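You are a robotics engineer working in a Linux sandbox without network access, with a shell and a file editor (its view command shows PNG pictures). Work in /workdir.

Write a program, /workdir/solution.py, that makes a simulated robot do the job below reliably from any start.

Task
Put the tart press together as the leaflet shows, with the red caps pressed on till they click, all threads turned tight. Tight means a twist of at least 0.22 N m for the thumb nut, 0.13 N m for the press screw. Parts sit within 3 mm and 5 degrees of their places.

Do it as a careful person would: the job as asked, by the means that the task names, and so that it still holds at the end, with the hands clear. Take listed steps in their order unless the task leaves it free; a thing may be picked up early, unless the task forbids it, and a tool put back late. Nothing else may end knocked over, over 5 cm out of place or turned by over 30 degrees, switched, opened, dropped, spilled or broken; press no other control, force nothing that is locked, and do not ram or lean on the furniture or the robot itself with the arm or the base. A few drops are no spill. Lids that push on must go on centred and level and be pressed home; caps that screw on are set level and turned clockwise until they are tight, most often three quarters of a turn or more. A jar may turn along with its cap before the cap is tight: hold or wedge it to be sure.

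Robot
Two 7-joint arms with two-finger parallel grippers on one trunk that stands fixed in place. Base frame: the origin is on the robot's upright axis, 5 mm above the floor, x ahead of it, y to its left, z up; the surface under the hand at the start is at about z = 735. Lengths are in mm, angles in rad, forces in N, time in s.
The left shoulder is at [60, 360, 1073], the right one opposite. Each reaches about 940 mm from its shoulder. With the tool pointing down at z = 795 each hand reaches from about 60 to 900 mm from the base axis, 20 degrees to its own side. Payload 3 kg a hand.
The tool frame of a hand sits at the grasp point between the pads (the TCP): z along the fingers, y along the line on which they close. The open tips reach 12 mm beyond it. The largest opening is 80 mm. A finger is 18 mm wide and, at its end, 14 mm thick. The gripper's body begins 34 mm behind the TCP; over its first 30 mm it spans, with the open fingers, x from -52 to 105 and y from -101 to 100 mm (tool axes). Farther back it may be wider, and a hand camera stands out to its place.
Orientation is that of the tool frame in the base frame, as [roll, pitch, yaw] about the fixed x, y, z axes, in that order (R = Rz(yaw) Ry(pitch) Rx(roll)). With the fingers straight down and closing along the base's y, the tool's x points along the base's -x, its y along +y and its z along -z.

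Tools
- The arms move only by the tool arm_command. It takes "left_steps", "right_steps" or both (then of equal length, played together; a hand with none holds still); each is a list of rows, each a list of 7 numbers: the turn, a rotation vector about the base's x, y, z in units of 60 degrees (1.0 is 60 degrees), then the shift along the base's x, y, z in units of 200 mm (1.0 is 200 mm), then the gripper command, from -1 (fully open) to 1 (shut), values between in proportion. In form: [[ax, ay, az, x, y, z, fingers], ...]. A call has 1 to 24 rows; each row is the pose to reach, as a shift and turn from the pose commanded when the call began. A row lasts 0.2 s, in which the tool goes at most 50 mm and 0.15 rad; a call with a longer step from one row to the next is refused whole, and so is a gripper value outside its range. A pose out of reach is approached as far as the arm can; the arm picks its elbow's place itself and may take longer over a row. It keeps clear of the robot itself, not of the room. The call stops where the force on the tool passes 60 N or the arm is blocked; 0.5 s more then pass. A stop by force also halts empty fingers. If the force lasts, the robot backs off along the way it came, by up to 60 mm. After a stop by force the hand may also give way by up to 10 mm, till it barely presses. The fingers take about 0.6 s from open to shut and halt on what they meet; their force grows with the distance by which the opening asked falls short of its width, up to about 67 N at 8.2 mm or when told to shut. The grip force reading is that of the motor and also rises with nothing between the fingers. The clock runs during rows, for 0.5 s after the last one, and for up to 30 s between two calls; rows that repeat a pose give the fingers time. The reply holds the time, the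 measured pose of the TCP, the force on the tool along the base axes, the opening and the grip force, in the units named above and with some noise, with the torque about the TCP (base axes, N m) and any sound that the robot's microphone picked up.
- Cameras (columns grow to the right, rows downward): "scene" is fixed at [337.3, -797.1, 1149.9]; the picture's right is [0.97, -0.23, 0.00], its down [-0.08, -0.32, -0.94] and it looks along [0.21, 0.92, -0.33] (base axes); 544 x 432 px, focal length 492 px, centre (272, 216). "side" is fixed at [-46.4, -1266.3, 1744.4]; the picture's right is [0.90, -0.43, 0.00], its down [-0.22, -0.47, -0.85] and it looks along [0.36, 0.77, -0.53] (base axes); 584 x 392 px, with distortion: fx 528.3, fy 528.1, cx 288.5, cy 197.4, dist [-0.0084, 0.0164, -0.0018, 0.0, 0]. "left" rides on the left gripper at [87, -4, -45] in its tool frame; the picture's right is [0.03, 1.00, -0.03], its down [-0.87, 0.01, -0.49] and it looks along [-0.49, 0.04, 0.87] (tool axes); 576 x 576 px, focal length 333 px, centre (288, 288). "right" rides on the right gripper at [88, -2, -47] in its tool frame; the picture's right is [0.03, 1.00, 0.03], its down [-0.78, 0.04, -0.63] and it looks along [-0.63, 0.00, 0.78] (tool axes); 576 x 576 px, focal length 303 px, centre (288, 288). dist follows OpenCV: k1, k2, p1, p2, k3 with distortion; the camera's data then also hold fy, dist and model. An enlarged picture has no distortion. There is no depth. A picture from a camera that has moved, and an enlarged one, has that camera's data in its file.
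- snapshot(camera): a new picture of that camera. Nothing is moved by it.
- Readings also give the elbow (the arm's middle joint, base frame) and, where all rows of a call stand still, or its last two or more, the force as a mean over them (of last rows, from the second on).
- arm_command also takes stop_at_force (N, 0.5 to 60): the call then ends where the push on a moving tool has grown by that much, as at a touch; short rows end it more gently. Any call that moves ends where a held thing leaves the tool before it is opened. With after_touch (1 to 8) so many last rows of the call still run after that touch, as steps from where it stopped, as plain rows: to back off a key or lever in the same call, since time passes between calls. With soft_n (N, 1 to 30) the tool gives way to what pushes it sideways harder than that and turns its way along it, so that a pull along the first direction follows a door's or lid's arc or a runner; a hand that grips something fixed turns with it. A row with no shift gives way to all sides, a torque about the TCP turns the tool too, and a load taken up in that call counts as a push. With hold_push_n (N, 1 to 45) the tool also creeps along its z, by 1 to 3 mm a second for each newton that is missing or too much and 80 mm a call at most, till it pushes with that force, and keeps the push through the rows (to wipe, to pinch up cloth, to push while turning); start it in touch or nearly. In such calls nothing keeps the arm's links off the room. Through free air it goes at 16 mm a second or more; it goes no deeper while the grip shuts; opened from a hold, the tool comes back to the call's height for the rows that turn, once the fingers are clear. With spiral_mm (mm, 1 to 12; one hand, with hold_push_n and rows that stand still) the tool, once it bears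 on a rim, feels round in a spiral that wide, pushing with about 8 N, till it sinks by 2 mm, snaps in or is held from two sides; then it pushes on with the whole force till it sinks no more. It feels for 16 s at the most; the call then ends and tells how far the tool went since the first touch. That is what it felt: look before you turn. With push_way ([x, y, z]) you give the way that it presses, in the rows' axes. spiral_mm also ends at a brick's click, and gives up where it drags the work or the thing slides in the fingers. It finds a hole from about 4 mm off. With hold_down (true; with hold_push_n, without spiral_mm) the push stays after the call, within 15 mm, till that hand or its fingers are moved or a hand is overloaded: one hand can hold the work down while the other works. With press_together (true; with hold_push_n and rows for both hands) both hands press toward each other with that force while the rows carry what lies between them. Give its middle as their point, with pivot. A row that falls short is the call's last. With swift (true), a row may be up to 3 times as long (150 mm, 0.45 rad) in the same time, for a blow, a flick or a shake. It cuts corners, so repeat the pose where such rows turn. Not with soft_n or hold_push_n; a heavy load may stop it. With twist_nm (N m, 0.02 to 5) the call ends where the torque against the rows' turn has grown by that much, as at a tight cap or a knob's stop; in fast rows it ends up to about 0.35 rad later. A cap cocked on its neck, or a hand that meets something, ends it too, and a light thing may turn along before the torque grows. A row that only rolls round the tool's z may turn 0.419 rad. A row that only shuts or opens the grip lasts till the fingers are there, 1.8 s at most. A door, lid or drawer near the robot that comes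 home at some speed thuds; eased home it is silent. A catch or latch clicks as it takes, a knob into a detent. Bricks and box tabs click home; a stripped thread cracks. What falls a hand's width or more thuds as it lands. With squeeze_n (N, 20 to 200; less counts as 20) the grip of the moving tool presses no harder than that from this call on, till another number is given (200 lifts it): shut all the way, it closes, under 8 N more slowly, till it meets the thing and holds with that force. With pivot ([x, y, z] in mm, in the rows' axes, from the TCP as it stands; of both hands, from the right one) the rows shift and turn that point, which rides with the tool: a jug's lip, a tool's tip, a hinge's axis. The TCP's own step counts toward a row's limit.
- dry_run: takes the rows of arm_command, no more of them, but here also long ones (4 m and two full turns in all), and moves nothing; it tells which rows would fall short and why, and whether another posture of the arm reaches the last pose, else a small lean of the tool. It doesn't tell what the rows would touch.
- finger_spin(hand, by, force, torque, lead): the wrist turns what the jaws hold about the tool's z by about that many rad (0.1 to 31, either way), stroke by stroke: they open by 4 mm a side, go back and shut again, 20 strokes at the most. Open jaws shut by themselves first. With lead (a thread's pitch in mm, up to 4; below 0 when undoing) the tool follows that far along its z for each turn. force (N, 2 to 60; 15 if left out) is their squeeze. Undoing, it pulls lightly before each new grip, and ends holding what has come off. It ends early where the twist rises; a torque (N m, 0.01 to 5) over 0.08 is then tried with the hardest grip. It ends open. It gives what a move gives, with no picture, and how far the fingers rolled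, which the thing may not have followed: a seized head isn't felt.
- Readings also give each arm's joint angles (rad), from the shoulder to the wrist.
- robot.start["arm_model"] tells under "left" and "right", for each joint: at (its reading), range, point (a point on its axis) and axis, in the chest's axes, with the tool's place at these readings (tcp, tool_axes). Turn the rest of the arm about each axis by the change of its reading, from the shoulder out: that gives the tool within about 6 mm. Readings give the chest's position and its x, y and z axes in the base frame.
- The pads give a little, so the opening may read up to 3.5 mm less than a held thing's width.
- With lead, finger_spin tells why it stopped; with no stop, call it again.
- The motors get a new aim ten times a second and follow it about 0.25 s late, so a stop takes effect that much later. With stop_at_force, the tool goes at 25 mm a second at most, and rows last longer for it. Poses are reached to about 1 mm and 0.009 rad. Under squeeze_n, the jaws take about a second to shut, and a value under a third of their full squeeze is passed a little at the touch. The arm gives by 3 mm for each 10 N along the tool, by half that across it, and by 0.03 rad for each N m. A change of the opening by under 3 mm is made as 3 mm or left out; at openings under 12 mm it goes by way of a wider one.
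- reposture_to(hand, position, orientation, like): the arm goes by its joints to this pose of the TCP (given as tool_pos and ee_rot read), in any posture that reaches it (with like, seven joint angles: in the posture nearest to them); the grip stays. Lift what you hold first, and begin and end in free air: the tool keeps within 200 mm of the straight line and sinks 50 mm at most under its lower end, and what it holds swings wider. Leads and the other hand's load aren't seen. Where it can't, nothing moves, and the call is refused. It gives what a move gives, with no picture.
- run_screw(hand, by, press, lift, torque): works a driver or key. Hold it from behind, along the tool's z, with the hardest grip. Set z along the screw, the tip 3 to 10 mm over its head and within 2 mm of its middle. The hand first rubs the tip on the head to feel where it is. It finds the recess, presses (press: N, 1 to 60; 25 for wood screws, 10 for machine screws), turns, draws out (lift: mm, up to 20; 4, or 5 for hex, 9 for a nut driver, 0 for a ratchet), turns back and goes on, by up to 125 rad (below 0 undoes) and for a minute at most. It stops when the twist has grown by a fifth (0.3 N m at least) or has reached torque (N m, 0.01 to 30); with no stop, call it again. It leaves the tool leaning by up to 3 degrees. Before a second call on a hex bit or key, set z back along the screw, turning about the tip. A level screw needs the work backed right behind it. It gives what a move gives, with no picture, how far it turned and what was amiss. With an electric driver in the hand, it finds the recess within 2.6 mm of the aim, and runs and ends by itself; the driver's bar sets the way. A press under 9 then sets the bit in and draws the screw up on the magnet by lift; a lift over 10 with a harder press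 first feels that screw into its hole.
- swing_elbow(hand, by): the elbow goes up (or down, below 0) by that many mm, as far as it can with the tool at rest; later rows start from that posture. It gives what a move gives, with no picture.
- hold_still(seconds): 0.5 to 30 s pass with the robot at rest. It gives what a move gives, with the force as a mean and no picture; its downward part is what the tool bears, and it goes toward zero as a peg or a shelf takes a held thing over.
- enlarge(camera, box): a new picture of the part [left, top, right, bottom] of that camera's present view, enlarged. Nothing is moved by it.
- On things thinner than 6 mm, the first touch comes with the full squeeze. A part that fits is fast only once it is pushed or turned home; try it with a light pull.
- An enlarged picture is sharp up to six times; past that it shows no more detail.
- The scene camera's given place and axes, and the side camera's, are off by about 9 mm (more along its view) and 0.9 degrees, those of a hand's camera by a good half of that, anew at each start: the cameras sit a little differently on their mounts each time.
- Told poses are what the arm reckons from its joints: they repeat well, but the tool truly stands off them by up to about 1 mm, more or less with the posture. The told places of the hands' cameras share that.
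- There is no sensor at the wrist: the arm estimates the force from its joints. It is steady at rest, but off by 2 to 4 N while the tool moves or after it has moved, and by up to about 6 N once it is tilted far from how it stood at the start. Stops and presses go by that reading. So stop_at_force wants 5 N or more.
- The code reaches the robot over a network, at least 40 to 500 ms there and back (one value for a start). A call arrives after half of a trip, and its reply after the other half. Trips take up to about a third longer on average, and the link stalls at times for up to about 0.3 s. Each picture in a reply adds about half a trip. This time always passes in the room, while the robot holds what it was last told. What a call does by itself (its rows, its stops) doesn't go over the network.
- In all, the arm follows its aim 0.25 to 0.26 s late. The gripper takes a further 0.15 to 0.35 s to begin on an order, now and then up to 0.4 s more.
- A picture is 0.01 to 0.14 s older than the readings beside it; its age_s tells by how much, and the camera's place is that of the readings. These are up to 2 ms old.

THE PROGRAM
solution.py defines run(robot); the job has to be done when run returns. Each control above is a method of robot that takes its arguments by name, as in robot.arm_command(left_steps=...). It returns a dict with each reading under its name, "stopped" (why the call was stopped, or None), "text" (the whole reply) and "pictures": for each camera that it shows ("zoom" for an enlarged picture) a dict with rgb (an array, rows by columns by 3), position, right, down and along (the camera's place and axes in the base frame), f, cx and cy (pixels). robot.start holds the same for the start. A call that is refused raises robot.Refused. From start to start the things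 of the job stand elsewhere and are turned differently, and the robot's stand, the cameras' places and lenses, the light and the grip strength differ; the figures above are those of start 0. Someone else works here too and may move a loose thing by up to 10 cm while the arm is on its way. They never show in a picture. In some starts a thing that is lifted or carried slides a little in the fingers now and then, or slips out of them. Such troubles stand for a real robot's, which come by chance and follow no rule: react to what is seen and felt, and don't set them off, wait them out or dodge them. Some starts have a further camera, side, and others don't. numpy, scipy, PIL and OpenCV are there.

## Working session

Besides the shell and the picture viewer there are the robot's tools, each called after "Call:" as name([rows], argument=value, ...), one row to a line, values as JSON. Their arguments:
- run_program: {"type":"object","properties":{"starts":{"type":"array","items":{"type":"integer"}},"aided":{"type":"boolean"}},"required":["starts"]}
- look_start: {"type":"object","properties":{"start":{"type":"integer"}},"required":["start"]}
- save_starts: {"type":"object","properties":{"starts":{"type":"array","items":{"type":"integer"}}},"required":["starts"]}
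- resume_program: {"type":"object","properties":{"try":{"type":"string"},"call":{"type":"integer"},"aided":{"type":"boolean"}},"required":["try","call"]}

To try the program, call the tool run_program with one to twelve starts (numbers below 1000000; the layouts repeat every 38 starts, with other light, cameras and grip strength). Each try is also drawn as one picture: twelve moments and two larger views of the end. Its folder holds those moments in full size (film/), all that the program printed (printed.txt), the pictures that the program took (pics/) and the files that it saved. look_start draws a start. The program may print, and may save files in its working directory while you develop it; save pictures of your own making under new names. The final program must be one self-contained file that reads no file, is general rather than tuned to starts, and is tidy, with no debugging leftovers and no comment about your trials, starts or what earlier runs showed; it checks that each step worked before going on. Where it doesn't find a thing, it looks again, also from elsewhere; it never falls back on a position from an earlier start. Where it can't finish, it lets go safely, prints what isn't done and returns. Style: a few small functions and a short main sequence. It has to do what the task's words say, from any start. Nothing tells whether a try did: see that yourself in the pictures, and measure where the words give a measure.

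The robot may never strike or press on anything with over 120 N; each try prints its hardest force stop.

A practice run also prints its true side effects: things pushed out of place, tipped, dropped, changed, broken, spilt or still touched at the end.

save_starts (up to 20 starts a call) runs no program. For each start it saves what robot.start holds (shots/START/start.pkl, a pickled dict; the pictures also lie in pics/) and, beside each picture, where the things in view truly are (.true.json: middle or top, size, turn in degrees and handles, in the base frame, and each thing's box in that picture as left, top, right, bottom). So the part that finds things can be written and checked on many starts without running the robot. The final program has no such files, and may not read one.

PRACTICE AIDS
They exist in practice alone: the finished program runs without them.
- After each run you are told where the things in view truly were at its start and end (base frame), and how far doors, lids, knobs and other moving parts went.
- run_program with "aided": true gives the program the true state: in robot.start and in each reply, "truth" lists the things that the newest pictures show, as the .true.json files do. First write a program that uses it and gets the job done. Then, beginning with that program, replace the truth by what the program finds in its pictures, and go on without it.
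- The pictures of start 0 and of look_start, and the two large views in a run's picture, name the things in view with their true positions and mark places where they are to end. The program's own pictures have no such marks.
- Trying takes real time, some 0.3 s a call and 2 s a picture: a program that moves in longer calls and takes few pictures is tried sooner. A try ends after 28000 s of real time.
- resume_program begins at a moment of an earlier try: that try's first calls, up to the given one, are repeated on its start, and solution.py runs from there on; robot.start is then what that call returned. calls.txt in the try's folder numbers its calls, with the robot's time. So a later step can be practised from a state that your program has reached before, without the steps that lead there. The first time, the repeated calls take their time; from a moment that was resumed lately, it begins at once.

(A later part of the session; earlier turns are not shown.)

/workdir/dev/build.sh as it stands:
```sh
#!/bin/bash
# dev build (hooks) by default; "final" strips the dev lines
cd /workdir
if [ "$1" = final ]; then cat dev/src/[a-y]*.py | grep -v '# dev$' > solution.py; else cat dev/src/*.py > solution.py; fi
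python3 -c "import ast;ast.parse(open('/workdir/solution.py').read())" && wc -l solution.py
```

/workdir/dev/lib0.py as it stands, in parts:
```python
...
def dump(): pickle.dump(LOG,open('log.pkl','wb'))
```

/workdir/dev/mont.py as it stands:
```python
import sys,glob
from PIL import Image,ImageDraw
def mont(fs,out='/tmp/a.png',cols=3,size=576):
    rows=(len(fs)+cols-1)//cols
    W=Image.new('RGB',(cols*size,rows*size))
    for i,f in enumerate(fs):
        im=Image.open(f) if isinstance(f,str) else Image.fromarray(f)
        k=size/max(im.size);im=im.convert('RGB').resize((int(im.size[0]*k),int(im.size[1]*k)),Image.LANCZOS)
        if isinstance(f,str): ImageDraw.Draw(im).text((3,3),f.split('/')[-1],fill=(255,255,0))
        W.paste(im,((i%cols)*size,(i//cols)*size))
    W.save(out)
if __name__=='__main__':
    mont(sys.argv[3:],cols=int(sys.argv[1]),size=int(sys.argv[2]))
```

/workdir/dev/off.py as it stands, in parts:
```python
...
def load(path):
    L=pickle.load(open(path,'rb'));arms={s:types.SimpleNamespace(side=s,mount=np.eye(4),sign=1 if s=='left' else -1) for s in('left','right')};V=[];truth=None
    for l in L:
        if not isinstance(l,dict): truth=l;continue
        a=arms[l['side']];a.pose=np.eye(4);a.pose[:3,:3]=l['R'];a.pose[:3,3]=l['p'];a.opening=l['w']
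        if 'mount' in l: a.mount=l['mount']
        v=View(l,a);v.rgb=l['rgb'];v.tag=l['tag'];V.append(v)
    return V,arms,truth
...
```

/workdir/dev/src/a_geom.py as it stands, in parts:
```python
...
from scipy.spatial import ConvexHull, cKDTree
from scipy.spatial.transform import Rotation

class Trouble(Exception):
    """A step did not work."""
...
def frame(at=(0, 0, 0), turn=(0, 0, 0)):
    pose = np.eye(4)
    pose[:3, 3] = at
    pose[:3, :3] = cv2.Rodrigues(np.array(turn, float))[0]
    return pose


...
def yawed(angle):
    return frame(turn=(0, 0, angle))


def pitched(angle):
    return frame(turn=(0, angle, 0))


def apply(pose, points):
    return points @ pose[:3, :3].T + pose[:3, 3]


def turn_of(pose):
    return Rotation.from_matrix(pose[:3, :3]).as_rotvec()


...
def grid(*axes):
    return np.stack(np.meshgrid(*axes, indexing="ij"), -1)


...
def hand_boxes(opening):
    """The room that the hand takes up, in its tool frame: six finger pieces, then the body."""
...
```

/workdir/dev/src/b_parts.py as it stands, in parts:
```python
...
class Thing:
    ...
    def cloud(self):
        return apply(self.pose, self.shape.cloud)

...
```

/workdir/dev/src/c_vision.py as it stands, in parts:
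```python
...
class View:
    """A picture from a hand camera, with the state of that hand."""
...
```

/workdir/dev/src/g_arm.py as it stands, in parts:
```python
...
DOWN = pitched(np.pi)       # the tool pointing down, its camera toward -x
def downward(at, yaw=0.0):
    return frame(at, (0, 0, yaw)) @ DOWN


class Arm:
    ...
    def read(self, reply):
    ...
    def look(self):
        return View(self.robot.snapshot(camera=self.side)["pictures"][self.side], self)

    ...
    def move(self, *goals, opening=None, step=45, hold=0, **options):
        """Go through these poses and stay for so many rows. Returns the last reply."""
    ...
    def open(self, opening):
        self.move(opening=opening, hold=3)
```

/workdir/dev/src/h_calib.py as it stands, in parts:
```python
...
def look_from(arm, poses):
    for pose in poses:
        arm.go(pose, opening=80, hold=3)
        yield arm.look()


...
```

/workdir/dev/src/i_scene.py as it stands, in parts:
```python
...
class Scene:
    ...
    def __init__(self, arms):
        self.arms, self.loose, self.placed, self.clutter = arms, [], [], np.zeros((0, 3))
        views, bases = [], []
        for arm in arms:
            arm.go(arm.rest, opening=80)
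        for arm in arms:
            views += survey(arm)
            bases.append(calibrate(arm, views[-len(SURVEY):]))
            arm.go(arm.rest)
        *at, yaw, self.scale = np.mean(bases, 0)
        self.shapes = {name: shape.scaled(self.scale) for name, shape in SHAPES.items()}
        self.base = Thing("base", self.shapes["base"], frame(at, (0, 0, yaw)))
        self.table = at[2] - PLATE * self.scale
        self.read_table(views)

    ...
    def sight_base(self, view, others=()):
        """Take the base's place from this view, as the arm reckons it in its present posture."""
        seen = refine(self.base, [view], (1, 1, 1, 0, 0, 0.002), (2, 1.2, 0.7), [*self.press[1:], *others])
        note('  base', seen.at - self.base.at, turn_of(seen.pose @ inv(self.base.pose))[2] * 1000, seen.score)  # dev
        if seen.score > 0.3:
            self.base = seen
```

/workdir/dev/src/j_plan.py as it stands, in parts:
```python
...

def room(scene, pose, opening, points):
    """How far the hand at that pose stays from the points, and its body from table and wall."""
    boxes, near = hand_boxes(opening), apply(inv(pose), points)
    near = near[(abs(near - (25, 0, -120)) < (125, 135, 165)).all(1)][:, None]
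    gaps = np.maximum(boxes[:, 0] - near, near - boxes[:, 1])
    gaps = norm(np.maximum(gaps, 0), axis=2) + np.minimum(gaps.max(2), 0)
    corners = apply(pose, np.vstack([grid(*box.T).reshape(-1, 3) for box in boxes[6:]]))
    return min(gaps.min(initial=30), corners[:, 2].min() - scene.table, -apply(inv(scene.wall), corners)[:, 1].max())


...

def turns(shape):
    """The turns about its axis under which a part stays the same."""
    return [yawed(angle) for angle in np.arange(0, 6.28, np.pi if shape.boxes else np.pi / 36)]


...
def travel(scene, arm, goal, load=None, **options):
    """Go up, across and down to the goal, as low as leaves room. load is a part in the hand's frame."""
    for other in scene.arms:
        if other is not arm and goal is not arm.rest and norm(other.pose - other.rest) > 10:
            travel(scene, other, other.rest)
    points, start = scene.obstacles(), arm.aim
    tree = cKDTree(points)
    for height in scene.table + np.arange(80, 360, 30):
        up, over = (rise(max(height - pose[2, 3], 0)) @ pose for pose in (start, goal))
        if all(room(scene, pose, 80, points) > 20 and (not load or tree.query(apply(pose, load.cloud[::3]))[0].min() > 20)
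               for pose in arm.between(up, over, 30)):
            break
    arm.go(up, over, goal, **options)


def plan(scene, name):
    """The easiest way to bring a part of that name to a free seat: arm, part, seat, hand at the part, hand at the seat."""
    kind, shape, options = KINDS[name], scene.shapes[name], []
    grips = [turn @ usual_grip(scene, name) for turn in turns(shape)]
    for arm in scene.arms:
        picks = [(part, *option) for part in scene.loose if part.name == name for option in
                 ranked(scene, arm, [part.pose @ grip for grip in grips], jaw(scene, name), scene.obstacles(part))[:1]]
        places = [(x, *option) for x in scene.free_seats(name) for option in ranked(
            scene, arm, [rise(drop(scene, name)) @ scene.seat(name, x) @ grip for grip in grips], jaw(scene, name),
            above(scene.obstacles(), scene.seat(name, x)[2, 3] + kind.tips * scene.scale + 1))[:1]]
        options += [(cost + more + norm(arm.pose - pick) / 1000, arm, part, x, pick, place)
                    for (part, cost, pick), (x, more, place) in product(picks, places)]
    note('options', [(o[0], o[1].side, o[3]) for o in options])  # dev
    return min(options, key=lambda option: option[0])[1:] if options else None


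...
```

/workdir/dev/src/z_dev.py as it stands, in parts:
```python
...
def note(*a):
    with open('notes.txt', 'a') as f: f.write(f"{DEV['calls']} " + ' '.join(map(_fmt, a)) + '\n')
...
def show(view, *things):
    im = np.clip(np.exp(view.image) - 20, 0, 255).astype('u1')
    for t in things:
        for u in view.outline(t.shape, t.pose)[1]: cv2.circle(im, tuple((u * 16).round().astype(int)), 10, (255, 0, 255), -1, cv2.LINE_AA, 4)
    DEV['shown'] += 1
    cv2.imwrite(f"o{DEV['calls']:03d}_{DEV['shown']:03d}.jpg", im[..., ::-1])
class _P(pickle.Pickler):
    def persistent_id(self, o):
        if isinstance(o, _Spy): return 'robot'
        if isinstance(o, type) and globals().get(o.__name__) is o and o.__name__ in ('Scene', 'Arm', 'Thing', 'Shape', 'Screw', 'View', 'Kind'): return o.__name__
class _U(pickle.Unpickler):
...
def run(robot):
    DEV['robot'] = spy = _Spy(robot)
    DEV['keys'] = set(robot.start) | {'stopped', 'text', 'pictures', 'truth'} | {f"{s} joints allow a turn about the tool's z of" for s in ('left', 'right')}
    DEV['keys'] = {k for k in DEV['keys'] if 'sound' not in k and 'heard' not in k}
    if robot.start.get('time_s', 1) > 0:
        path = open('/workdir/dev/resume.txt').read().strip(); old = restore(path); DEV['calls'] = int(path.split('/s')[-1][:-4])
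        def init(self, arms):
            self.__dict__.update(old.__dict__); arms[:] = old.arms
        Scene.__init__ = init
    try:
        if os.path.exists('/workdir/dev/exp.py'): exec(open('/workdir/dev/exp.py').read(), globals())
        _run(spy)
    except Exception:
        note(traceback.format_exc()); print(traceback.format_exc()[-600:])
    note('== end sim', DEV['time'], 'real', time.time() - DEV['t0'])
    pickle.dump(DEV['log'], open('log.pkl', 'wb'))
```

View /tmp/a.png

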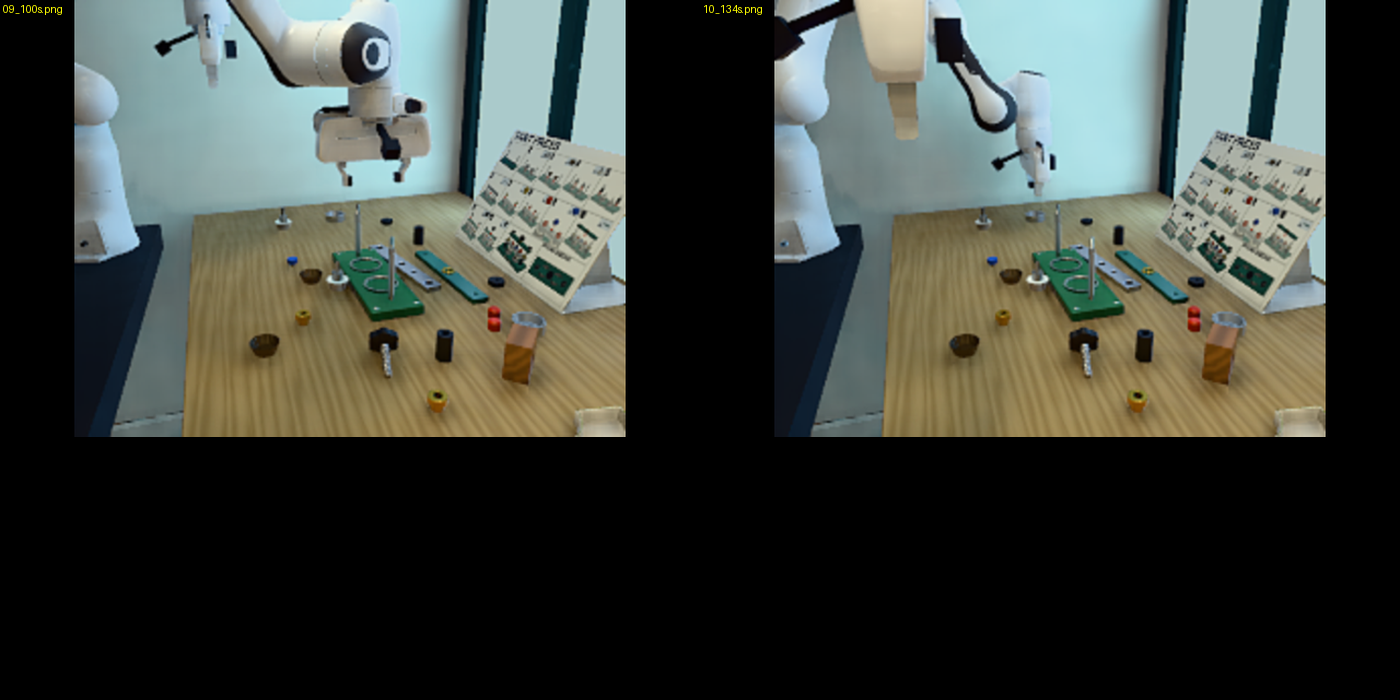

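```bash
cd /workdir && cat > dev/exp.py <<'E'
def _run(robot):
    L,R=Arm(robot,'left'),Arm(robot,'right');out=[]
    R.go(R.rest)
    def go(a,x,y,z,yaw=0,lean=(0,0,0)):
        p=frame((x,y,z),lean)@yawed(yaw)@DOWN
        r=a.move(p,hold=1);q=np.array(r[a.side+'_joint angles'])
        note(a.side,x,y,z,yaw,lean,q,np.array(r[a.side+'_elbow']));out.append((a.side,p,q))
    out.append(('left',L.pose,np.array(robot.start['left_joint angles'])))
    for a in (L,):
        go(a,330,330,1100);go(a,560,300,1080);go(a,760,300,1080);go(a,600,20,1000);go(a,600,20,1000,-1.57);go(a,600,20,1000,-3.14);go(a,330,330,1100)
        go(a,606,380,1100);go(a,606,380,960);go(a,606,380,860);go(a,606,380,860,-1.57);go(a,606,380,860,-3.1);go(a,606,380,860,1.5);go(a,606,380,860)
        r=robot.swing_elbow(hand='left',by=100);note(r['text'][:200].replace('\n',' '),np.array(r['left_joint angles']),np.array(r['left_elbow']));a.read(r);a.aim=a.pose;out.append(('swing',a.pose,np.array(r['left_joint angles'])))
        go(a,606,380,900);go(a,606,380,860)
        go(a,606,420,860,0,(.5,0,0));go(a,400,420,860,0,(.5,0,0));go(a,850,420,860,0,(.5,0,0));go(a,850,400,860,0);go(a,940,400,880,-3.1,(0,-.6,0));go(a,600,300,1000)
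        go(a,520,60,1060,-1.57,(-.78,0,0));go(a,330,330,1100);go(a,330,330,860);go(a,330,0,860);go(a,330,330,1100)
    pickle.dump((robot.start['arm_model'],out),open('q.pkl','wb'))
E
dev/build.sh
```

```text
987 solution.py
```

Call:
run_program(starts=[11], aided=true)

```text
start 11: the program ran to its end; ended at 86 s after 33 calls; force stops 0; side effects: none; picture: runs/010_start11/film.png
truly, at the start (base frame, mm): press die middle [458.0, 165.0, 755.0], turned -5.0 degrees; fluted tart tin middle [472.0, -117.0, 755.0], turned -146.0 degrees; press plunger middle [538.0, 152.0, 774.0], turned -108.0 degrees; stop sleeve middle [784.0, -118.0, 767.0], turned 113.0 degrees; guide bush middle [708.0, 444.0, 756.0], turned 174.0 degrees; press die middle [709.0, -101.0, 755.0], turned -100.0 degrees; fluted tart tin middle [536.0, 80.0, 755.0], turned 83.0 degrees; press plunger middle [533.0, -15.0, 774.0], turned 112.0 degrees; stop sleeve middle [779.0, 538.0, 767.0], turned -63.0 degrees; guide bush middle [608.0, -111.0, 756.0], turned 41.0 degrees; ram bar middle [740.0, 280.0, 752.0], turned 83.0 degrees; thrust pad middle [624.0, 374.0, 755.0], turned -44.0 degrees; press bridge middle [826.0, 54.0, 754.0], turned 76.0 degrees; plunger cap middle [447.0, -271.0, 755.0], turned 78.0 degrees; thumb nut middle [488.0, 48.0, 754.0], turned 17.0 degrees; plunger cap middle [571.0, -289.0, 755.0], turned -59.0 degrees
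truly, at the end (base frame, mm): press die middle [458.0, 165.0, 755.0], turned -5.0 degrees; fluted tart tin middle [472.0, -117.0, 755.0], turned -146.0 degrees; press plunger middle [538.0, 152.0, 774.0], turned -108.0 degrees; stop sleeve middle [784.0, -118.0, 767.0], turned 113.0 degrees; guide bush middle [708.0, 444.0, 756.0], turned 174.0 degrees; press die middle [709.0, -101.0, 755.0], turned -100.0 degrees; fluted tart tin middle [536.0, 80.0, 755.0], turned 83.0 degrees; press plunger middle [533.0, -15.0, 774.0], turned 112.0 degrees; stop sleeve middle [779.0, 538.0, 767.0], turned -63.0 degrees; guide bush middle [608.0, -111.0, 756.0], turned 41.0 degrees; ram bar middle [740.0, 280.0, 752.0], turned 83.0 degrees; thrust pad middle [624.0, 374.0, 755.0], turned -44.0 degrees; press bridge middle [826.0, 54.0, 754.0], turned 76.0 degrees; plunger cap middle [447.0, -271.0, 755.0], turned 78.0 degrees; thumb nut middle [488.0, 48.0, 754.0], turned 17.0 degrees; plunger cap middle [571.0, -289.0, 755.0], turned -59.0 degrees
```

```bash
cd /workdir && cat runs/010_start11/notes.txt | cut -c1-400
```

```text
2 left 330 330 1100 0 (0 0 0) [-0.21 -0.99 0.26 2.77 0.22 1.34 -0.11] [-149.90 293.00 1314.10]
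3 left 560 300 1080 0 (0 0 0) [-0.32 -0.15 0.42 2.20 0.07 1.08 0.07] [96.00 336.00 1396.90]
4 left 760 300 1080 0 (0 0 0) [-0.23 0.53 0.43 1.35 -0.22 1.31 0.20] [285.90 378.00 1308.00]
5 left 600 20 1000 0 (0 0 0) [0.08 0.38 0.54 1.80 -0.23 1.02 0.70] [238.90 303.10 1340.10]
6 left 600 20 1000 -1.57 (0 0 0) [-0.13 0.45 0.79 1.80 -0.37 1.04 -0.77] [256.10 326.90 1331.90]
7 left 600 20 1000 -3.14 (0 0 0) [-0.33 0.59 1.06 1.77 -0.57 1.12 -2.22] [282.10 360.00 1313.00]
9 left 330 330 1100 0 (0 0 0) [-0.77 -1.23 0.65 2.73 0.60 1.56 -0.53] [-103.00 132.90 1242.00]
10 left 606 380 1100 0 (0 0 0) [-1.62 -0.40 1.44 2.01 0.42 1.22 -0.35] [147.10 251.90 1368.90]
11 left 606 380 960 0 (0 0 0) [-1.94 -0.46 1.85 2.17 0.56 0.91 -0.43] [191.80 239.00 1345.90]
12 left 606 380 860 0 (0 0 0) [-2.16 -0.62 2.13 2.19 0.80 0.76 -0.57] [241.10 216.00 1303.90]
13 left 606 380 860 -1.57 (0 0 0) [-2.38 -0.47 2.36 2.21 0.55 0.66 -1.98] [242.00 267.00 1328.10]
14 left 606 380 860 -3.10 (0 0 0) [-2.47 -0.43 2.45 2.22 0.47 0.63 -3.47] [241.90 283.00 1332.90]
16 left 606 380 860 1.50 (0 0 0) [-1.96 -0.96 1.86 2.14 1.15 1.04 0.75] [237.00 137.10 1233.00]
17 left 606 380 860 0 (0 0 0) [-2.05 -0.77 1.99 2.16 0.97 0.88 -0.66] [239.00 176.10 1275.20]
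18    * swing_elbow {'left hand out of reach, approached as far as the arm can': 'row 1'}
18 time_s: 49.1 left_tool_pos: [605.8, 380.4, 860.5] left_ee_rot: [3.136, 0.0, -3.138] left_contact_force: [-1.2, -3.1, -2.3] left_wrist_torque: [0.29, -0.16, 0.15] left_gripper_width: 79.9 left_grip_for [-2.73 -0.36 2.71 2.23 0.26 0.59 -0.21] [242.10 318.70 1341.10]
19 left 606 380 900 0 (0 0 0) [-2.59 -0.29 2.56 2.23 0.26 0.67 -0.22] [218.00 316.00 1355.00]
20 left 606 380 860 0 (0 0 0) [-2.52 -0.42 2.50 2.22 0.44 0.63 -0.35] [242.10 290.00 1335.00]
21 left 606 420 860 0 (0.50 0 0) [-2.12 -0.68 2.12 2.23 0.14 0.58 -0.01] [241.10 197.00 1290.10]
22 left 400 420 860 0 (0.50 0 0) [-1.33 -0.51 1.52 2.90 0.07 0.35 0.10] [105.10 194.00 1351.00]
23 left 850 420 860 0 (0.50 0 0) [-2.73 -1.29 2.30 0.87 0.34 1.19 -0.05] [376.90 289.00 1107.10]
24 left 850 400 860 0 (0 0 0) [-2.81 -1.26 2.29 0.86 0.85 1.29 -0.31] [379.90 316.10 1119.20]
26 left 940 400 880 -3.10 (0 -0.60 0) [-2.79 -1.30 2.36 0.91 1.10 0.62 -3.58] [381.00 306.00 1101.00]
28 left 600 300 1000 0 (0 0 0) [-1.64 -0.90 1.53 2.10 0.95 1.28 -0.53] [160.20 122.10 1272.90]
29 left 520 60 1060 -1.57 (-0.78 0 0) [-1.04 -0.40 1.34 2.28 1.33 1.17 -1.97] [75.90 228.00 1371.10]
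30 left 330 330 1100 0 (0 0 0) [-0.93 -1.35 0.72 2.71 0.70 1.67 -0.65] [-71.90 91.90 1204.00]
31 left 330 330 860 0 (0 0 0) [-0.91 -1.14 1.49 3.00 1.43 1.15 -0.76] [-49.00 85.00 1211.90]
32 left 330 0 860 0 (0 0 0) [-0.68 -1.19 1.67 2.45 1.40 1.22 0.06] [-119.10 110.00 1183.00]
33 left 330 330 1100 0 (0 0 0) [-0.74 -1.20 0.63 2.73 0.59 1.54 -0.51] [-106.90 142.00 1248.90]
33 == end sim 86.20 real 39.54
```

```bash
cd /workdir && cat > dev/exp.py <<'E'
def _run(robot):
    L,R=Arm(robot,'left'),Arm(robot,'right')
    for s in('left','right'): note(np.array(robot.start[s+'_joint angles']),np.array(robot.start[s+'_elbow']))
    for pos,yaw,like in (((560,200,1000),0,[.3,0,0,2.2,0,1,.3]),((700,-50,950),-2.5,[.6,.6,0,1.2,0,1,-2]),((400,300,900),1.5,[.2,-.3,0,2.7,0,1,1.7]),((606,400,900),0,[0,0,0,2.2,0,1,0])):
        p=downward(pos,yaw);t0=time.time()
        r=L.read(robot.reposture_to(hand='left',position=list(pos),orientation=Rotation.from_matrix(p[:3,:3]).as_euler('xyz').tolist(),like=like))
        note(r['time_s'],time.time()-t0,(L.pose-p)[:3,3],turn_of(inv(p)@L.pose)*1000,np.array(r['left_joint angles']))
        L.aim=p;r=L.move(hold=3);note(r['time_s'],(L.pose-p)[:3,3],turn_of(inv(p)@L.pose)*1000)
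    R.move(frame((450,-100,1100),(1.0,0,0))@yawed(1.57)@DOWN);show(R.look())
    L.move(frame((560,330,1100),(-1.0,0,0))@yawed(-1.57)@DOWN) if 0 else 0
E
echo /workdir/runs/009_start0/s046.pkl > dev/resume.txt
```

```text
(no output)
```

Call:
resume_program(try="009_start0", call=47, aided=true)

```text
start 0: the program ran to its end; ended at 162 s after 10 calls; force stops 0; side effects: none; picture: runs/011_start0/film.png
truly, at the start (base frame, mm): press die middle [605.0, 419.0, 744.0], turned -105.0 degrees; fluted tart tin middle [374.0, -148.0, 743.0], turned -85.0 degrees; press plunger middle [523.0, 28.0, 762.0], turned -65.0 degrees; stop sleeve middle [620.0, -232.0, 756.0], turned -159.0 degrees; guide bush middle [441.0, -84.0, 744.0], turned 46.0 degrees; press die middle [780.0, -194.0, 744.0], turned -137.0 degrees; fluted tart tin middle [481.0, 70.0, 743.0], turned -95.0 degrees; press plunger middle [466.0, 390.0, 762.0], turned -29.0 degrees; stop sleeve middle [751.0, 198.0, 756.0], turned -109.0 degrees; guide bush middle [568.0, -328.0, 744.0], turned -138.0 degrees; ram bar middle [668.0, 79.0, 740.0], turned -79.0 degrees; thrust pad middle [456.0, 153.0, 743.0], turned 27.0 degrees; press bridge middle [741.0, 17.0, 742.0], turned -86.0 degrees; plunger cap middle [729.0, -179.0, 743.0], turned -91.0 degrees; thumb nut middle [809.0, -46.0, 742.0], turned 1.0 degrees; plunger cap middle [748.0, -146.0, 743.0], turned -89.0 degrees
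truly, at the end (base frame, mm): press die middle [605.0, 419.0, 744.0], turned -105.0 degrees; fluted tart tin middle [374.0, -148.0, 743.0], turned -85.0 degrees; press plunger middle [523.0, 28.0, 762.0], turned -65.0 degrees; stop sleeve middle [620.0, -232.0, 756.0], turned -159.0 degrees; guide bush middle [441.0, -84.0, 744.0], turned 46.0 degrees; press die middle [780.0, -194.0, 744.0], turned -137.0 degrees; fluted tart tin middle [481.0, 70.0, 743.0], turned -95.0 degrees; press plunger middle [466.0, 390.0, 762.0], turned -29.0 degrees; stop sleeve middle [751.0, 198.0, 756.0], turned -109.0 degrees; guide bush middle [568.0, -328.0, 744.0], turned -138.0 degrees; ram bar middle [668.0, 79.0, 740.0], turned -79.0 degrees; thrust pad middle [456.0, 153.0, 743.0], turned 27.0 degrees; press bridge middle [741.0, 17.0, 742.0], turned -86.0 degrees; plunger cap middle [729.0, -179.0, 743.0], turned -91.0 degrees; thumb nut middle [809.0, -46.0, 742.0], turned 1.0 degrees; plunger cap middle [748.0, -146.0, 743.0], turned -89.0 degrees
```

```bash
cd /workdir && d=$(ls -d runs/* | tail -1); cat $d/notes.txt | cut -c1-400; python3 dev/mont.py 1 576 $d/o*.jpg
```

```text
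46 [-0.66 0.49 0.52 2.20 -0.46 0.56 0.20] [252.10 457.00 1317.90]
46 [-0.29 -1.00 0.32 2.77 0.28 1.36 -0.17] [-147.00 -272.00 1309.00]
47 137.00 1.10 [-0.40 -0.70 0.40] [1.59 -0.00 -0.41] [0.28 0.02 0.03 2.24 0.00 0.88 0.31]
48 138.90 [-0.20 -0.40 0.20] [1.59 -0.00 -0.41]
49 143.00 1.59 [-0.20 -0.20 -0.10] [5.59 -0.01 -2.41] [0.56 0.82 0.01 1.15 -0.01 1.18 -1.92]
50 144.60 [-0.10 0.00 0.00] [5.59 -0.01 -4.41]
51 150.30 2.14 [-0.50 -0.10 -0.20] [1.59 0.00 2.41] [-0.15 -0.29 0.38 2.89 0.21 0.53 1.53]
52 151.90 [-0.40 -0.20 -0.10] [1.59 0.00 2.41]
53 155.20 1.34 [0.10 -0.20 0.10] [3.59 -3.00 0.41] [0.22 0.26 -0.29 2.23 0.12 0.66 -0.16]
54 156.80 [-0.10 -0.30 0.10] [1.59 -3.00 -1.59]
56 == end sim 160.70 real 61.52
```

View /tmp/a.png

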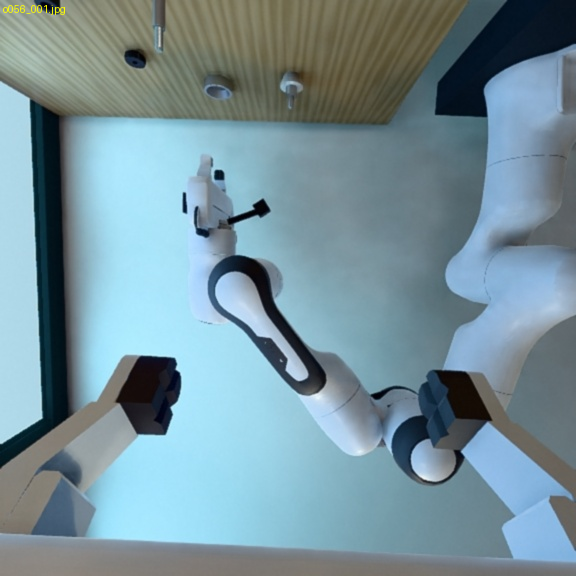

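```bash
cd /workdir && rm dev/exp.py && cat > dev/src/g_arm.py <<'E'
# ---------------------------------------------------------------- the arms

DOWN = pitched(np.pi)       # the tool pointing down, its camera toward -x


def downward(at, yaw=0.0):
    return frame(at, (0, 0, yaw)) @ DOWN


class Linkage:
    """An arm's kinematics, for many postures at once."""

    def __init__(self, start, side):
        model = start["arm_model"][side]
        self.chest = frame(start["chest position"], turn_of(np.transpose(start["chest axes"])))
        self.tool = frame(model["tcp"], turn_of(np.transpose(model["tool_axes"])))
        self.at, self.range, self.point, self.axis = (np.array(model[key]) for key in ("at", "range", "point", "axis"))
        self.sign = 1 if side == "left" else -1

    def forward(self, joints):
        """The tool's poses, and a point and the axis of each joint."""
        poses, points, axes = np.tile(self.chest, (len(joints), 1, 1)), [], []
        for point, axis, angles in zip(self.point, self.axis, (joints - self.at).T):
            step = np.tile(np.eye(4), (len(joints), 1, 1))
            step[:, :3, :3] = Rotation.from_rotvec(angles[:, None] * axis).as_matrix()
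            step[:, :3, 3] = point - step[:, :3, :3] @ point
            poses = poses @ step
            points.append(poses[:, :3] @ (*point, 1))
            axes.append(poses[:, :3, :3] @ axis)
        return poses @ self.tool, np.stack(points, 1), np.stack(axes, 1)

    def solve(self, poses):
        """Joints for the poses, with the elbow up and a little inward, and their strain: under 1 is workable."""
        poses, rule = np.array(poses), np.array([0, 0.3, 1, 0, 0, 0, 0])
        joints = np.tile([0, 0.3, 0, 2, 0, 0.9, -0.8], (len(poses), 1))
        for _ in range(25):
            now, points, axes = self.forward(joints)
            miss = np.c_[(poses - now)[:, :3, 3] / 300,
                         Rotation.from_matrix((poses @ inv(now))[:, :3, :3]).as_rotvec(), -joints @ rule]
            slopes = np.dstack([np.cross(axes, now[:, None, :3, 3] - points) / 300, axes, np.tile(rule, (len(poses), 1))])
            step = np.linalg.solve(slopes @ slopes.transpose(0, 2, 1) + 1e-3 * np.eye(7), slopes @ miss[..., None])[..., 0]
            joints += np.c_[step[:, :6].clip(-0.3, 0.3), step[:, 6]]
        middle = self.range.mean(1)
        joints = (joints - middle + np.pi) % (2 * np.pi) - np.pi + middle
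        spare = np.minimum(joints - self.range[:, 0], self.range[:, 1] - joints)
        spare[:, 3] = np.minimum(joints[:, 3] - 0.5, 0.1 + 5 * spare[:, 3])
        return joints, np.maximum((0.7 - spare.min(1)) / 0.6, norm(miss, axis=1) / 0.003)

    def balls(self, joints):
        """Middles of balls of 62 mm radius that make up wrist, forearm and elbow."""
        _, points, axes = self.forward(joints)
        wrist, elbow = points[:, 5], points[:, 3]
        return np.stack([wrist + share * (elbow - wrist) + self.sign * side * axes[:, 5]
                         for share in (0, 0.2, 0.4) for side in (-70, 30)]
                        + [elbow + side * axes[:, 3] for side in (-55, 55)], 1)


class Arm:
    def __init__(self, robot, side):
        self.robot, self.side, self.links = robot, side, Linkage(robot.start, side)
        self.sign = self.links.sign
        self.rest = downward((350, 330 * self.sign, 1100))
        self.mount = np.eye(4)      # how the camera stands off its told place
        self.fingers = -1.0
        self.read(robot.start)
        self.aim = self.pose

    def read(self, reply):
        def reading(name):
            return np.array(reply[f"{self.side}_{name}"])

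        self.pose = frame(reading("tool_pos"), Rotation.from_euler("xyz", reading("ee_rot")).as_rotvec())
        self.force, self.torque, self.joints = reading("contact_force"), reading("wrist_torque"), reading("joint angles")
        self.opening = float(reading("gripper_width"))
        return reply

    def arrive(self, reply, aim, slack=3):
        """Take in a move's reply. Where the move fell short, the robot goes on from the pose it reached."""
        miss = inv(aim) @ self.pose if self.read(reply) else None
        strayed = norm(miss[:3, 3]) > slack or norm(turn_of(miss)) > 0.03
        if strayed or reply['stopped']: note('   move', self.side, reply['stopped'], miss[:3, 3], turn_of(miss) * 1000, self.force)  # dev
        self.aim = self.pose if strayed or reply["stopped"] else aim

    def look(self):
        return View(self.robot.snapshot(camera=self.side)["pictures"][self.side], self)

    def move(self, *goals, opening=None, step=45, hold=0, **options):
        """Go straight through these poses and stay for so many rows. Returns the last reply."""
        if opening is not None:
            self.fingers = float(np.clip(1 - opening / 40, -1, 1))
        poses = [self.aim]
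        for start, goal in zip([self.aim, *goals], goals):
            shift, turn = (goal - start)[:3, 3], turn_of(inv(start) @ goal)
            shares = np.linspace(0, 1, int(max(norm(shift) / step, norm(turn) / 0.13)) + 2)[1:]
            poses += [frame(shift * share) @ start @ frame(turn=turn * share) for share in shares]
        poses = poses[1:] + poses[-1:] * hold
        for first in range(0, len(poses), 22):
            rows = [[*(turn_of(pose @ inv(self.aim)) * 3 / np.pi).tolist(),
                     *((pose - self.aim)[:3, 3] / 200).tolist(), self.fingers] for pose in poses[first:first + 22]]
            reply = self.robot.arm_command(**{f"{self.side}_steps": rows}, **options)
            self.arrive(reply, poses[first + len(rows) - 1])
            if reply["stopped"]:
                break
        return reply

    def go(self, *goals, **options):
        """A straight move through free air."""
        if self.move(*goals, **options)["stopped"] or norm((self.pose - goals[-1])[:3, 3]) > 8:
            raise Trouble(f"the {self.side} hand did not get where it was sent")

    def swing(self, goal):
        """A move by the joints through free air, which ends in the arm's usual posture."""
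        angles = Rotation.from_matrix(goal[:3, :3]).as_euler("xyz")
        self.arrive(self.robot.reposture_to(hand=self.side, position=goal[:3, 3].tolist(), orientation=angles.tolist(),
                                            like=self.links.solve([goal])[0][0].tolist()), goal)
        if abs(self.joints - self.links.solve([goal])[0][0]).max() > .1: note('  posture', self.joints, self.links.solve([goal]))  # dev
        if norm((self.pose - goal)[:3, 3]) > 8:
            raise Trouble(f"the {self.side} arm did not get where it was sent")

    def grip(self, squeeze):
        self.move(opening=0, hold=7, squeeze_n=squeeze)

    def open(self, opening):
        self.move(opening=opening, hold=3)


E
python3 - <<'E'
p='/workdir/dev/src/g_arm.py';s=open(p).read()
s=s.replace("        miss = inv(aim) @ self.pose if self.read(reply) else None\n","        self.read(reply)\n        miss = inv(aim) @ self.pose\n").replace('"gripper_width"))\n        return reply\n','"gripper_width"))\n')
open(p,'w').write(s)
p='/workdir/dev/src/h_calib.py';s=open(p).read()
s=s.replace("        arm.go(pose, opening=80, hold=3)\n","        arm.swing(pose)\n        arm.open(80)\n")
open(p,'w').write(s)
p='/workdir/dev/src/i_scene.py';s=open(p).read()
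s=s.replace("arm.go(arm.rest, opening=80)","arm.swing(arm.rest)").replace("arm.go(arm.rest)","arm.swing(arm.rest)")
open(p,'w').write(s)
p='/workdir/dev/src/j_plan.py';s=open(p).read()
a=s.index("def room");b=s.index("def turns")
s=s[:a]+'''def room(scene, pose, balls, opening, points):
    """How far a hand and its arm stay from the points, and, but for the fingers, from table and wall."""
    boxes, near = hand_boxes(opening), apply(inv(pose), points)
    near = near[(abs(near - (25, 0, -120)) < (125, 135, 165)).all(1)][:, None]
    gaps = np.maximum(boxes[:, 0] - near, near - boxes[:, 1])
    gaps = norm(np.maximum(gaps, 0), axis=2) + np.minimum(gaps.max(2), 0)
    corners, high = apply(pose, HAND_CORNERS), points[points[:, 2] > balls[:, 2].min() - 90]
    return min(gaps.min(initial=30), cdist(balls, high).min(initial=92) - 62,
               corners[:, 2].min() - scene.table, -apply(inv(scene.wall), corners)[:, 1].max(),
               balls[:, 2].min() - scene.table - 70, -apply(inv(scene.wall), balls)[:, 1].max() - 70)


def ranked(scene, arm, poses, opening, points):
    """Those of the hand poses that can be taken, as (cost, pose), cheapest first."""
    points = points[norm(points[:, :2] - poses[0][:2, 3], axis=1) < 400]
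    joints, strains = arm.links.solve(poses)
    found = []
    for pose, balls, strain in zip(poses, arm.links.balls(joints), strains):
        strain = max(strain, *((400 - norm((pose - other.rest)[:2, 3])) / 150 for other in scene.arms if other is not arm))
        if strain < 1 and (gap := room(scene, pose, balls, opening, points)) > 1:
            found.append((strain ** 2 + 12 / min(gap, 15) + 0.05 * pose[0, 0], pose))
    return sorted(found, key=lambda option: option[0])


'''+s[b:]
a=s.index("        if all(room(scene, pose, 80");b=s.index("def plan")
s=s[:a]+'''        joints = np.linspace(*arm.links.solve([up, over])[0], 30)
        if all(room(scene, pose, balls, 80, points) > 20
               and (not load or tree.query(apply(pose, load.cloud[::3]))[0].min() > 20)
               for pose, balls in zip(arm.links.forward(joints)[0], arm.links.balls(joints))):
            break
    note('  travel', height - scene.table)  # dev
    arm.go(up)
    arm.swing(over)
    arm.go(goal, **options)


'''+s[b:]
open(p,'w').write(s)
p='/workdir/dev/src/a_geom.py';s=open(p).read()
s=s.replace("from scipy.spatial.transform","from scipy.spatial.distance import cdist\nfrom scipy.spatial.transform")
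s=s.rstrip()+"\n\n\nHAND_CORNERS = np.vstack([grid(*box.T).reshape(-1, 3) for box in hand_boxes(0)[6:]])\n\n"
open(p,'w').write(s)
E
cat > /tmp/t3.py <<'E'
exec(open('/workdir/dev/off.py').read())
st=pickle.load(open('shots/11/start.pkl','rb'));m,out=pickle.load(open('runs/010_start11/q.pkl','rb'))
L=Linkage(st,'left');P=np.array([o[1] for o in out]);Q=np.array([o[2] for o in out])
print(abs(L.forward(Q)[0]-P)[:,:3].max(0))
t0=time.time();q,s=L.solve(P);print(time.time()-t0);print(np.c_[P[:,:3,3],q,s][[1,3,6,12,13,17,18,19,20,21,22,24,26,27]])
E
python3 /tmp/t3.py; dev/build.sh
```

```text
[[0.   0.01 0.   0.98]
 [0.01 0.   0.01 1.65]
 [0.   0.01 0.   0.95]]
0.010007858276367188
[[ 330.    330.   1100.     -0.26   -0.99    0.3     2.77    0.25    1.35   -0.15    0.  ]
 [ 760.    300.   1080.      0.2     0.5    -0.15    1.35    0.07    1.3     0.05    0.  ]
 [ 600.     20.   1000.      0.65    0.34   -0.1     1.8     0.04    1.     -2.6     0.  ]
 [ 606.    380.    860.      0.07    0.33   -0.1     2.24    0.06    0.57   -3.18    0.38]
 [ 606.    380.    860.      0.07    0.33   -0.1     2.24    0.06    0.57    1.42    0.07]
 [ 606.    380.    860.      0.07    0.33   -0.1     2.24    0.06    0.57   -0.08    0.  ]
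 [ 606.    420.    860.      0.1     0.37   -0.11    2.19   -0.73    0.73    0.58    0.  ]
 [ 400.    420.    860.     -0.09   -0.08    0.03    2.83   -0.99    0.61    0.83    0.  ]
 [ 850.    420.    860.      0.2     1.15   -0.34    0.89   -0.2     1.16    0.13    0.52]
 [ 850.    400.    860.      0.12    1.11   -0.33    0.89    0.32    1.18   -0.16    0.51]
 [ 940.    400.    880.      0.16    1.17   -0.35    0.96    0.58    0.48   -3.43    0.8 ]
 [ 520.     60.   1060.      0.4    -0.08    0.02    2.31    1.03    0.84   -1.84    0.  ]
 [ 330.    330.    860.      0.04   -0.34    0.1     3.13    0.1     0.36    0.05    1.74]
 [ 330.      0.    860.      0.97    0.12   -0.04    2.57    0.01    0.45    0.92    0.  ]]
1030 solution.py
```

Call:
run_program(starts=[0], aided=true)

```text
start 0: the program ran to its end; ended at 125 s after 64 calls; force stops 0; side effects: none; picture: runs/012_start0/film.png
truly, at the start (base frame, mm): press die middle [605.0, 419.0, 744.0], turned -105.0 degrees; fluted tart tin middle [374.0, -148.0, 743.0], turned -85.0 degrees; press plunger middle [523.0, 28.0, 762.0], turned -65.0 degrees; stop sleeve middle [620.0, -232.0, 756.0], turned -159.0 degrees; guide bush middle [441.0, -84.0, 744.0], turned 46.0 degrees; press die middle [780.0, -194.0, 744.0], turned -137.0 degrees; fluted tart tin middle [481.0, 70.0, 743.0], turned -95.0 degrees; press plunger middle [466.0, 390.0, 762.0], turned -29.0 degrees; stop sleeve middle [751.0, 198.0, 756.0], turned -109.0 degrees; guide bush middle [568.0, -328.0, 744.0], turned -138.0 degrees; ram bar middle [668.0, 79.0, 740.0], turned -79.0 degrees; thrust pad middle [456.0, 153.0, 743.0], turned 27.0 degrees; press bridge middle [741.0, 17.0, 742.0], turned -86.0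 degrees; plunger cap middle [729.0, -179.0, 743.0], turned -91.0 degrees; thumb nut middle [809.0, -46.0, 742.0], turned 1.0 degrees; plunger cap middle [748.0, -146.0, 743.0], turned -89.0 degrees
truly, at the end (base frame, mm): press die middle [605.0, 419.0, 744.0], turned -105.0 degrees; fluted tart tin middle [374.0, -148.0, 743.0], turned -85.0 degrees; press plunger middle [523.0, 28.0, 762.0], turned -65.0 degrees; stop sleeve middle [620.0, -232.0, 756.0], turned -159.0 degrees; guide bush middle [441.0, -84.0, 744.0], turned 46.0 degrees; press die middle [780.0, -194.0, 744.0], turned -137.0 degrees; fluted tart tin middle [481.0, 70.0, 743.0], turned -95.0 degrees; press plunger middle [466.0, 390.0, 762.0], turned -29.0 degrees; stop sleeve middle [751.0, 198.0, 756.0], turned -109.0 degrees; guide bush middle [568.0, -328.0, 744.0], turned -138.0 degrees; ram bar middle [668.0, 79.0, 740.0], turned -79.0 degrees; thrust pad middle [456.0, 153.0, 743.0], turned 27.0 degrees; press bridge middle [741.0, 17.0, 742.0], turned -86.0 degrees; plunger cap middle [729.0, -179.0, 743.0], turned -91.0 degrees; thumb nut middle [809.0, -46.0, 742.0], turned 1.0 degrees; plunger cap middle [748.0, -146.0, 743.0], turned -89.0 degrees
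Traceback (most recent call last):
  File "solution.py", line 1026, in run
    _run(spy)
    ~~~~^^^^^
  File "solution.py", line 963, in run
    keep(scene, name)  # dev
    ~~~~^^^^^^^^^^^^^
  File "solution.py", line 994, in keep
    with open(f"s{DEV['calls']:03d}.pkl", 'wb') as f: _P(f).dump(state)
                                                      ~~~~~~~~~~^^^^^^^
_pickle.PicklingError: Can't pickle <class '<run_path>.Linkage'>: import of module '<run_path>' failed
```

```bash
cd /workdir && d=$(ls -d runs/* | tail -1); cat $d/notes.txt | cut -c1-220
```

```text
23 cal left [-0.40 0.85 15.79] [12.03 0.87 -1.21] [591.64 24.57 751.44] [1597.52 930.91]
32 cal left [-0.67 0.80 15.79] [10.64 2.05 -3.84] [591.35 24.47 751.78] [1602.32 928.52]
54 cal right [-4.41 3.76 2.72] [2.03 0.38 -5.92] [591.49 24.17 752.48] [1597.70 931.25]
63 cal right [-4.38 3.62 2.77] [0.36 0.23 -5.56] [591.30 24.40 753.39] [1598.90 929.31]
64 blocks (([705.77 -283.42 734.01] 0.38)) 1082
64 == keep die sim 124.70 real 93.49
64 Traceback (most recent call last):
  File "solution.py", line 1026, in run
    _run(spy)
    ~~~~^^^^^
  File "solution.py", line 963, in run
    keep(scene, name)  # dev
    ~~~~^^^^^^^^^^^^^
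  File "solution.py", line 994, in keep
    with open(f"s{DEV['calls']:03d}.pkl", 'wb') as f: _P(f).dump(state)
                                                      ~~~~~~~~~~^^^^^^^
_pickle.PicklingError: Can't pickle <class '<run_path>.Linkage'>: import of module '<run_path>' failed

64 == end sim 124.70 real 93.49
```

```bash
cd /workdir && sed -i "s/ and o.__name__ in ('Scene', 'Arm', 'Thing', 'Shape', 'Screw', 'View', 'Kind')/ and o.__module__ == Arm.__module__/; s/print(traceback.format_exc()\[-600:\])/print(traceback.format_exc()[-100:])/; s/note(traceback.format_exc());/note('\\\\n'.join(l for l in traceback.format_exc().splitlines()[4:] if '^^' not in l and '~~' not in l));/" dev/src/z_dev.py; sed -i 's/(1, 1, 1, 0, 0, 0.002)/(1, 1, 1, 0, 0, 0.005)/' dev/src/i_scene.py; dev/build.sh
cat > dev/n.sh <<'E'
#!/bin/bash
cd /workdir; d=$(ls -d runs/* | tail -1); cat $d/notes.txt | cut -c1-${1:-220}
E
chmod +x dev/n.sh
```

```text
1030 solution.py
```

Call:
run_program(starts=[0], aided=true)

```text
start 0: the program ran to its end; ended at 127 s after 64 calls; force stops 0; side effects: none; picture: runs/013_start0/film.png
truly, at the start (base frame, mm): press die middle [605.0, 419.0, 744.0], turned -105.0 degrees; fluted tart tin middle [374.0, -148.0, 743.0], turned -85.0 degrees; press plunger middle [523.0, 28.0, 762.0], turned -65.0 degrees; stop sleeve middle [620.0, -232.0, 756.0], turned -159.0 degrees; guide bush middle [441.0, -84.0, 744.0], turned 46.0 degrees; press die middle [780.0, -194.0, 744.0], turned -137.0 degrees; fluted tart tin middle [481.0, 70.0, 743.0], turned -95.0 degrees; press plunger middle [466.0, 390.0, 762.0], turned -29.0 degrees; stop sleeve middle [751.0, 198.0, 756.0], turned -109.0 degrees; guide bush middle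 [568.0, -328.0, 744.0], turned -138.0 degrees; ram bar middle [668.0, 79.0, 740.0], turned -79.0 degrees; thrust pad middle [456.0, 153.0, 743.0], turned 27.0 degrees; press bridge middle [741.0, 17.0, 742.0], turned -86.0 degrees; plunger cap middle [729.0, -179.0, 743.0], turned -91.0 degrees; thumb nut middle [809.0, -46.0, 742.0], turned 1.0 degrees; plunger cap middle [748.0, -146.0, 743.0], turned -89.0 degrees
truly, at the end (base frame, mm): press die middle [605.0, 419.0, 744.0], turned -105.0 degrees; fluted tart tin middle [374.0, -148.0, 743.0], turned -85.0 degrees; press plunger middle [523.0, 28.0, 762.0], turned -65.0 degrees; stop sleeve middle [620.0, -232.0, 756.0], turned -159.0 degrees; guide bush middle [441.0, -84.0, 744.0], turned 46.0 degrees; press die middle [780.0, -194.0, 744.0], turned -137.0 degrees; fluted tart tin middle [481.0, 70.0, 743.0], turned -95.0 degrees; press plunger middle [466.0, 390.0, 762.0], turned -29.0 degrees; stop sleeve middle [751.0, 198.0, 756.0], turned -109.0 degrees; guide bush middle [568.0, -328.0, 744.0], turned -138.0 degrees; ram bar middle [668.0, 79.0, 740.0], turned -79.0 degrees; thrust pad middle [456.0, 153.0, 743.0], turned 27.0 degrees; press bridge middle [741.0, 17.0, 742.0], turned -86.0 degrees; plunger cap middle [729.0, -179.0, 743.0], turned -91.0 degrees; thumb nut middle [809.0, -46.0, 742.0], turned 1.0 degrees; plunger cap middle [748.0, -146.0, 743.0], turned -89.0 degrees
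                              ^^^^^^^^^^^^
AttributeError: 'Arm' object has no attribute 'attitude'
```

```bash
/workdir/dev/n.sh | tail -n +6
```

```text
64 == keep die sim 126.30 real 93.74
64 options ((2.64 left -48) (2.58 left 48) (2.85 right -48) (2.94 right 48))
64   File "solution.py", line 964, in run
    mount(scene, name)
  File "solution.py", line 953, in mount
    note(name, arm.side, part.at, x, arm.attitude(at_part)[1], arm.attitude(at_seat)[1])  # dev
AttributeError: 'Arm' object has no attribute 'attitude'
64 == end sim 126.30 real 94.40
```

```bash
cd /workdir && sed -i "s/arm.attitude(at_part)\[1\], arm.attitude(at_seat)\[1\]/at_part[:3, 0], at_seat[:3, 0]/" dev/src/k_work.py; dev/build.sh; echo /workdir/runs/013_start0/s064.pkl > dev/resume.txt
```

```text
1030 solution.py
```

Call:
resume_program(try="013_start0", call=64, aided=true)

```text
start 0: the program ran to its end; ended at 280 s after 76 calls; force stops 1, the hardest at 74 N; side effects: none; picture: runs/014_start0/film.png
truly, at the start (base frame, mm): press die middle [605.0, 419.0, 744.0], turned -105.0 degrees; fluted tart tin middle [374.0, -148.0, 743.0], turned -85.0 degrees; press plunger middle [523.0, 28.0, 762.0], turned -65.0 degrees; stop sleeve middle [620.0, -232.0, 756.0], turned -159.0 degrees; guide bush middle [441.0, -84.0, 744.0], turned 46.0 degrees; press die middle [780.0, -194.0, 744.0], turned -137.0 degrees; fluted tart tin middle [481.0, 70.0, 743.0], turned -95.0 degrees; press plunger middle [466.0, 390.0, 762.0], turned -29.0 degrees; stop sleeve middle [751.0, 198.0, 756.0], turned -109.0 degrees; guide bush middle [568.0, -328.0, 744.0], turned -138.0 degrees; ram bar middle [668.0, 79.0, 740.0], turned -79.0 degrees; thrust pad middle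 [456.0, 153.0, 743.0], turned 27.0 degrees; press bridge middle [741.0, 17.0, 742.0], turned -86.0 degrees; plunger cap middle [729.0, -179.0, 743.0], turned -91.0 degrees; thumb nut middle [809.0, -46.0, 742.0], turned 1.0 degrees; plunger cap middle [748.0, -146.0, 743.0], turned -89.0 degrees
truly, at the end (base frame, mm): press die middle [589.0, 93.0, 863.0], turned -158.0 degrees; fluted tart tin middle [592.0, -20.0, 767.0], turned -23.0 degrees; press plunger middle [523.0, 28.0, 762.0], turned -65.0 degrees; stop sleeve middle [620.0, -232.0, 756.0], turned -159.0 degrees; guide bush middle [441.0, -84.0, 744.0], turned 46.0 degrees; press die middle [592.0, -20.0, 762.0], turned -75.0 degrees; fluted tart tin middle [399.0, 113.0, 743.0], turned -94.0 degrees; press plunger middle [466.0, 390.0, 762.0], turned -29.0 degrees; stop sleeve middle [751.0, 198.0, 756.0], turned -109.0 degrees; guide bush middle [568.0, -328.0, 744.0], turned -138.0 degrees; ram bar middle [668.0, 79.0, 740.0], turned -79.0 degrees; thrust pad middle [456.0, 153.0, 743.0], turned 27.0 degrees; press bridge middle [741.0, 17.0, 742.0], turned -86.0 degrees; plunger cap middle [729.0, -179.0, 743.0], turned -91.0 degrees; thumb nut middle [809.0, -46.0, 742.0], turned 1.0 degrees; plunger cap middle [748.0, -146.0, 743.0], turned -89.0 degrees
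 arm did not get where it was sent")
<run_path>.Trouble: the left arm did not get where it was sent
```

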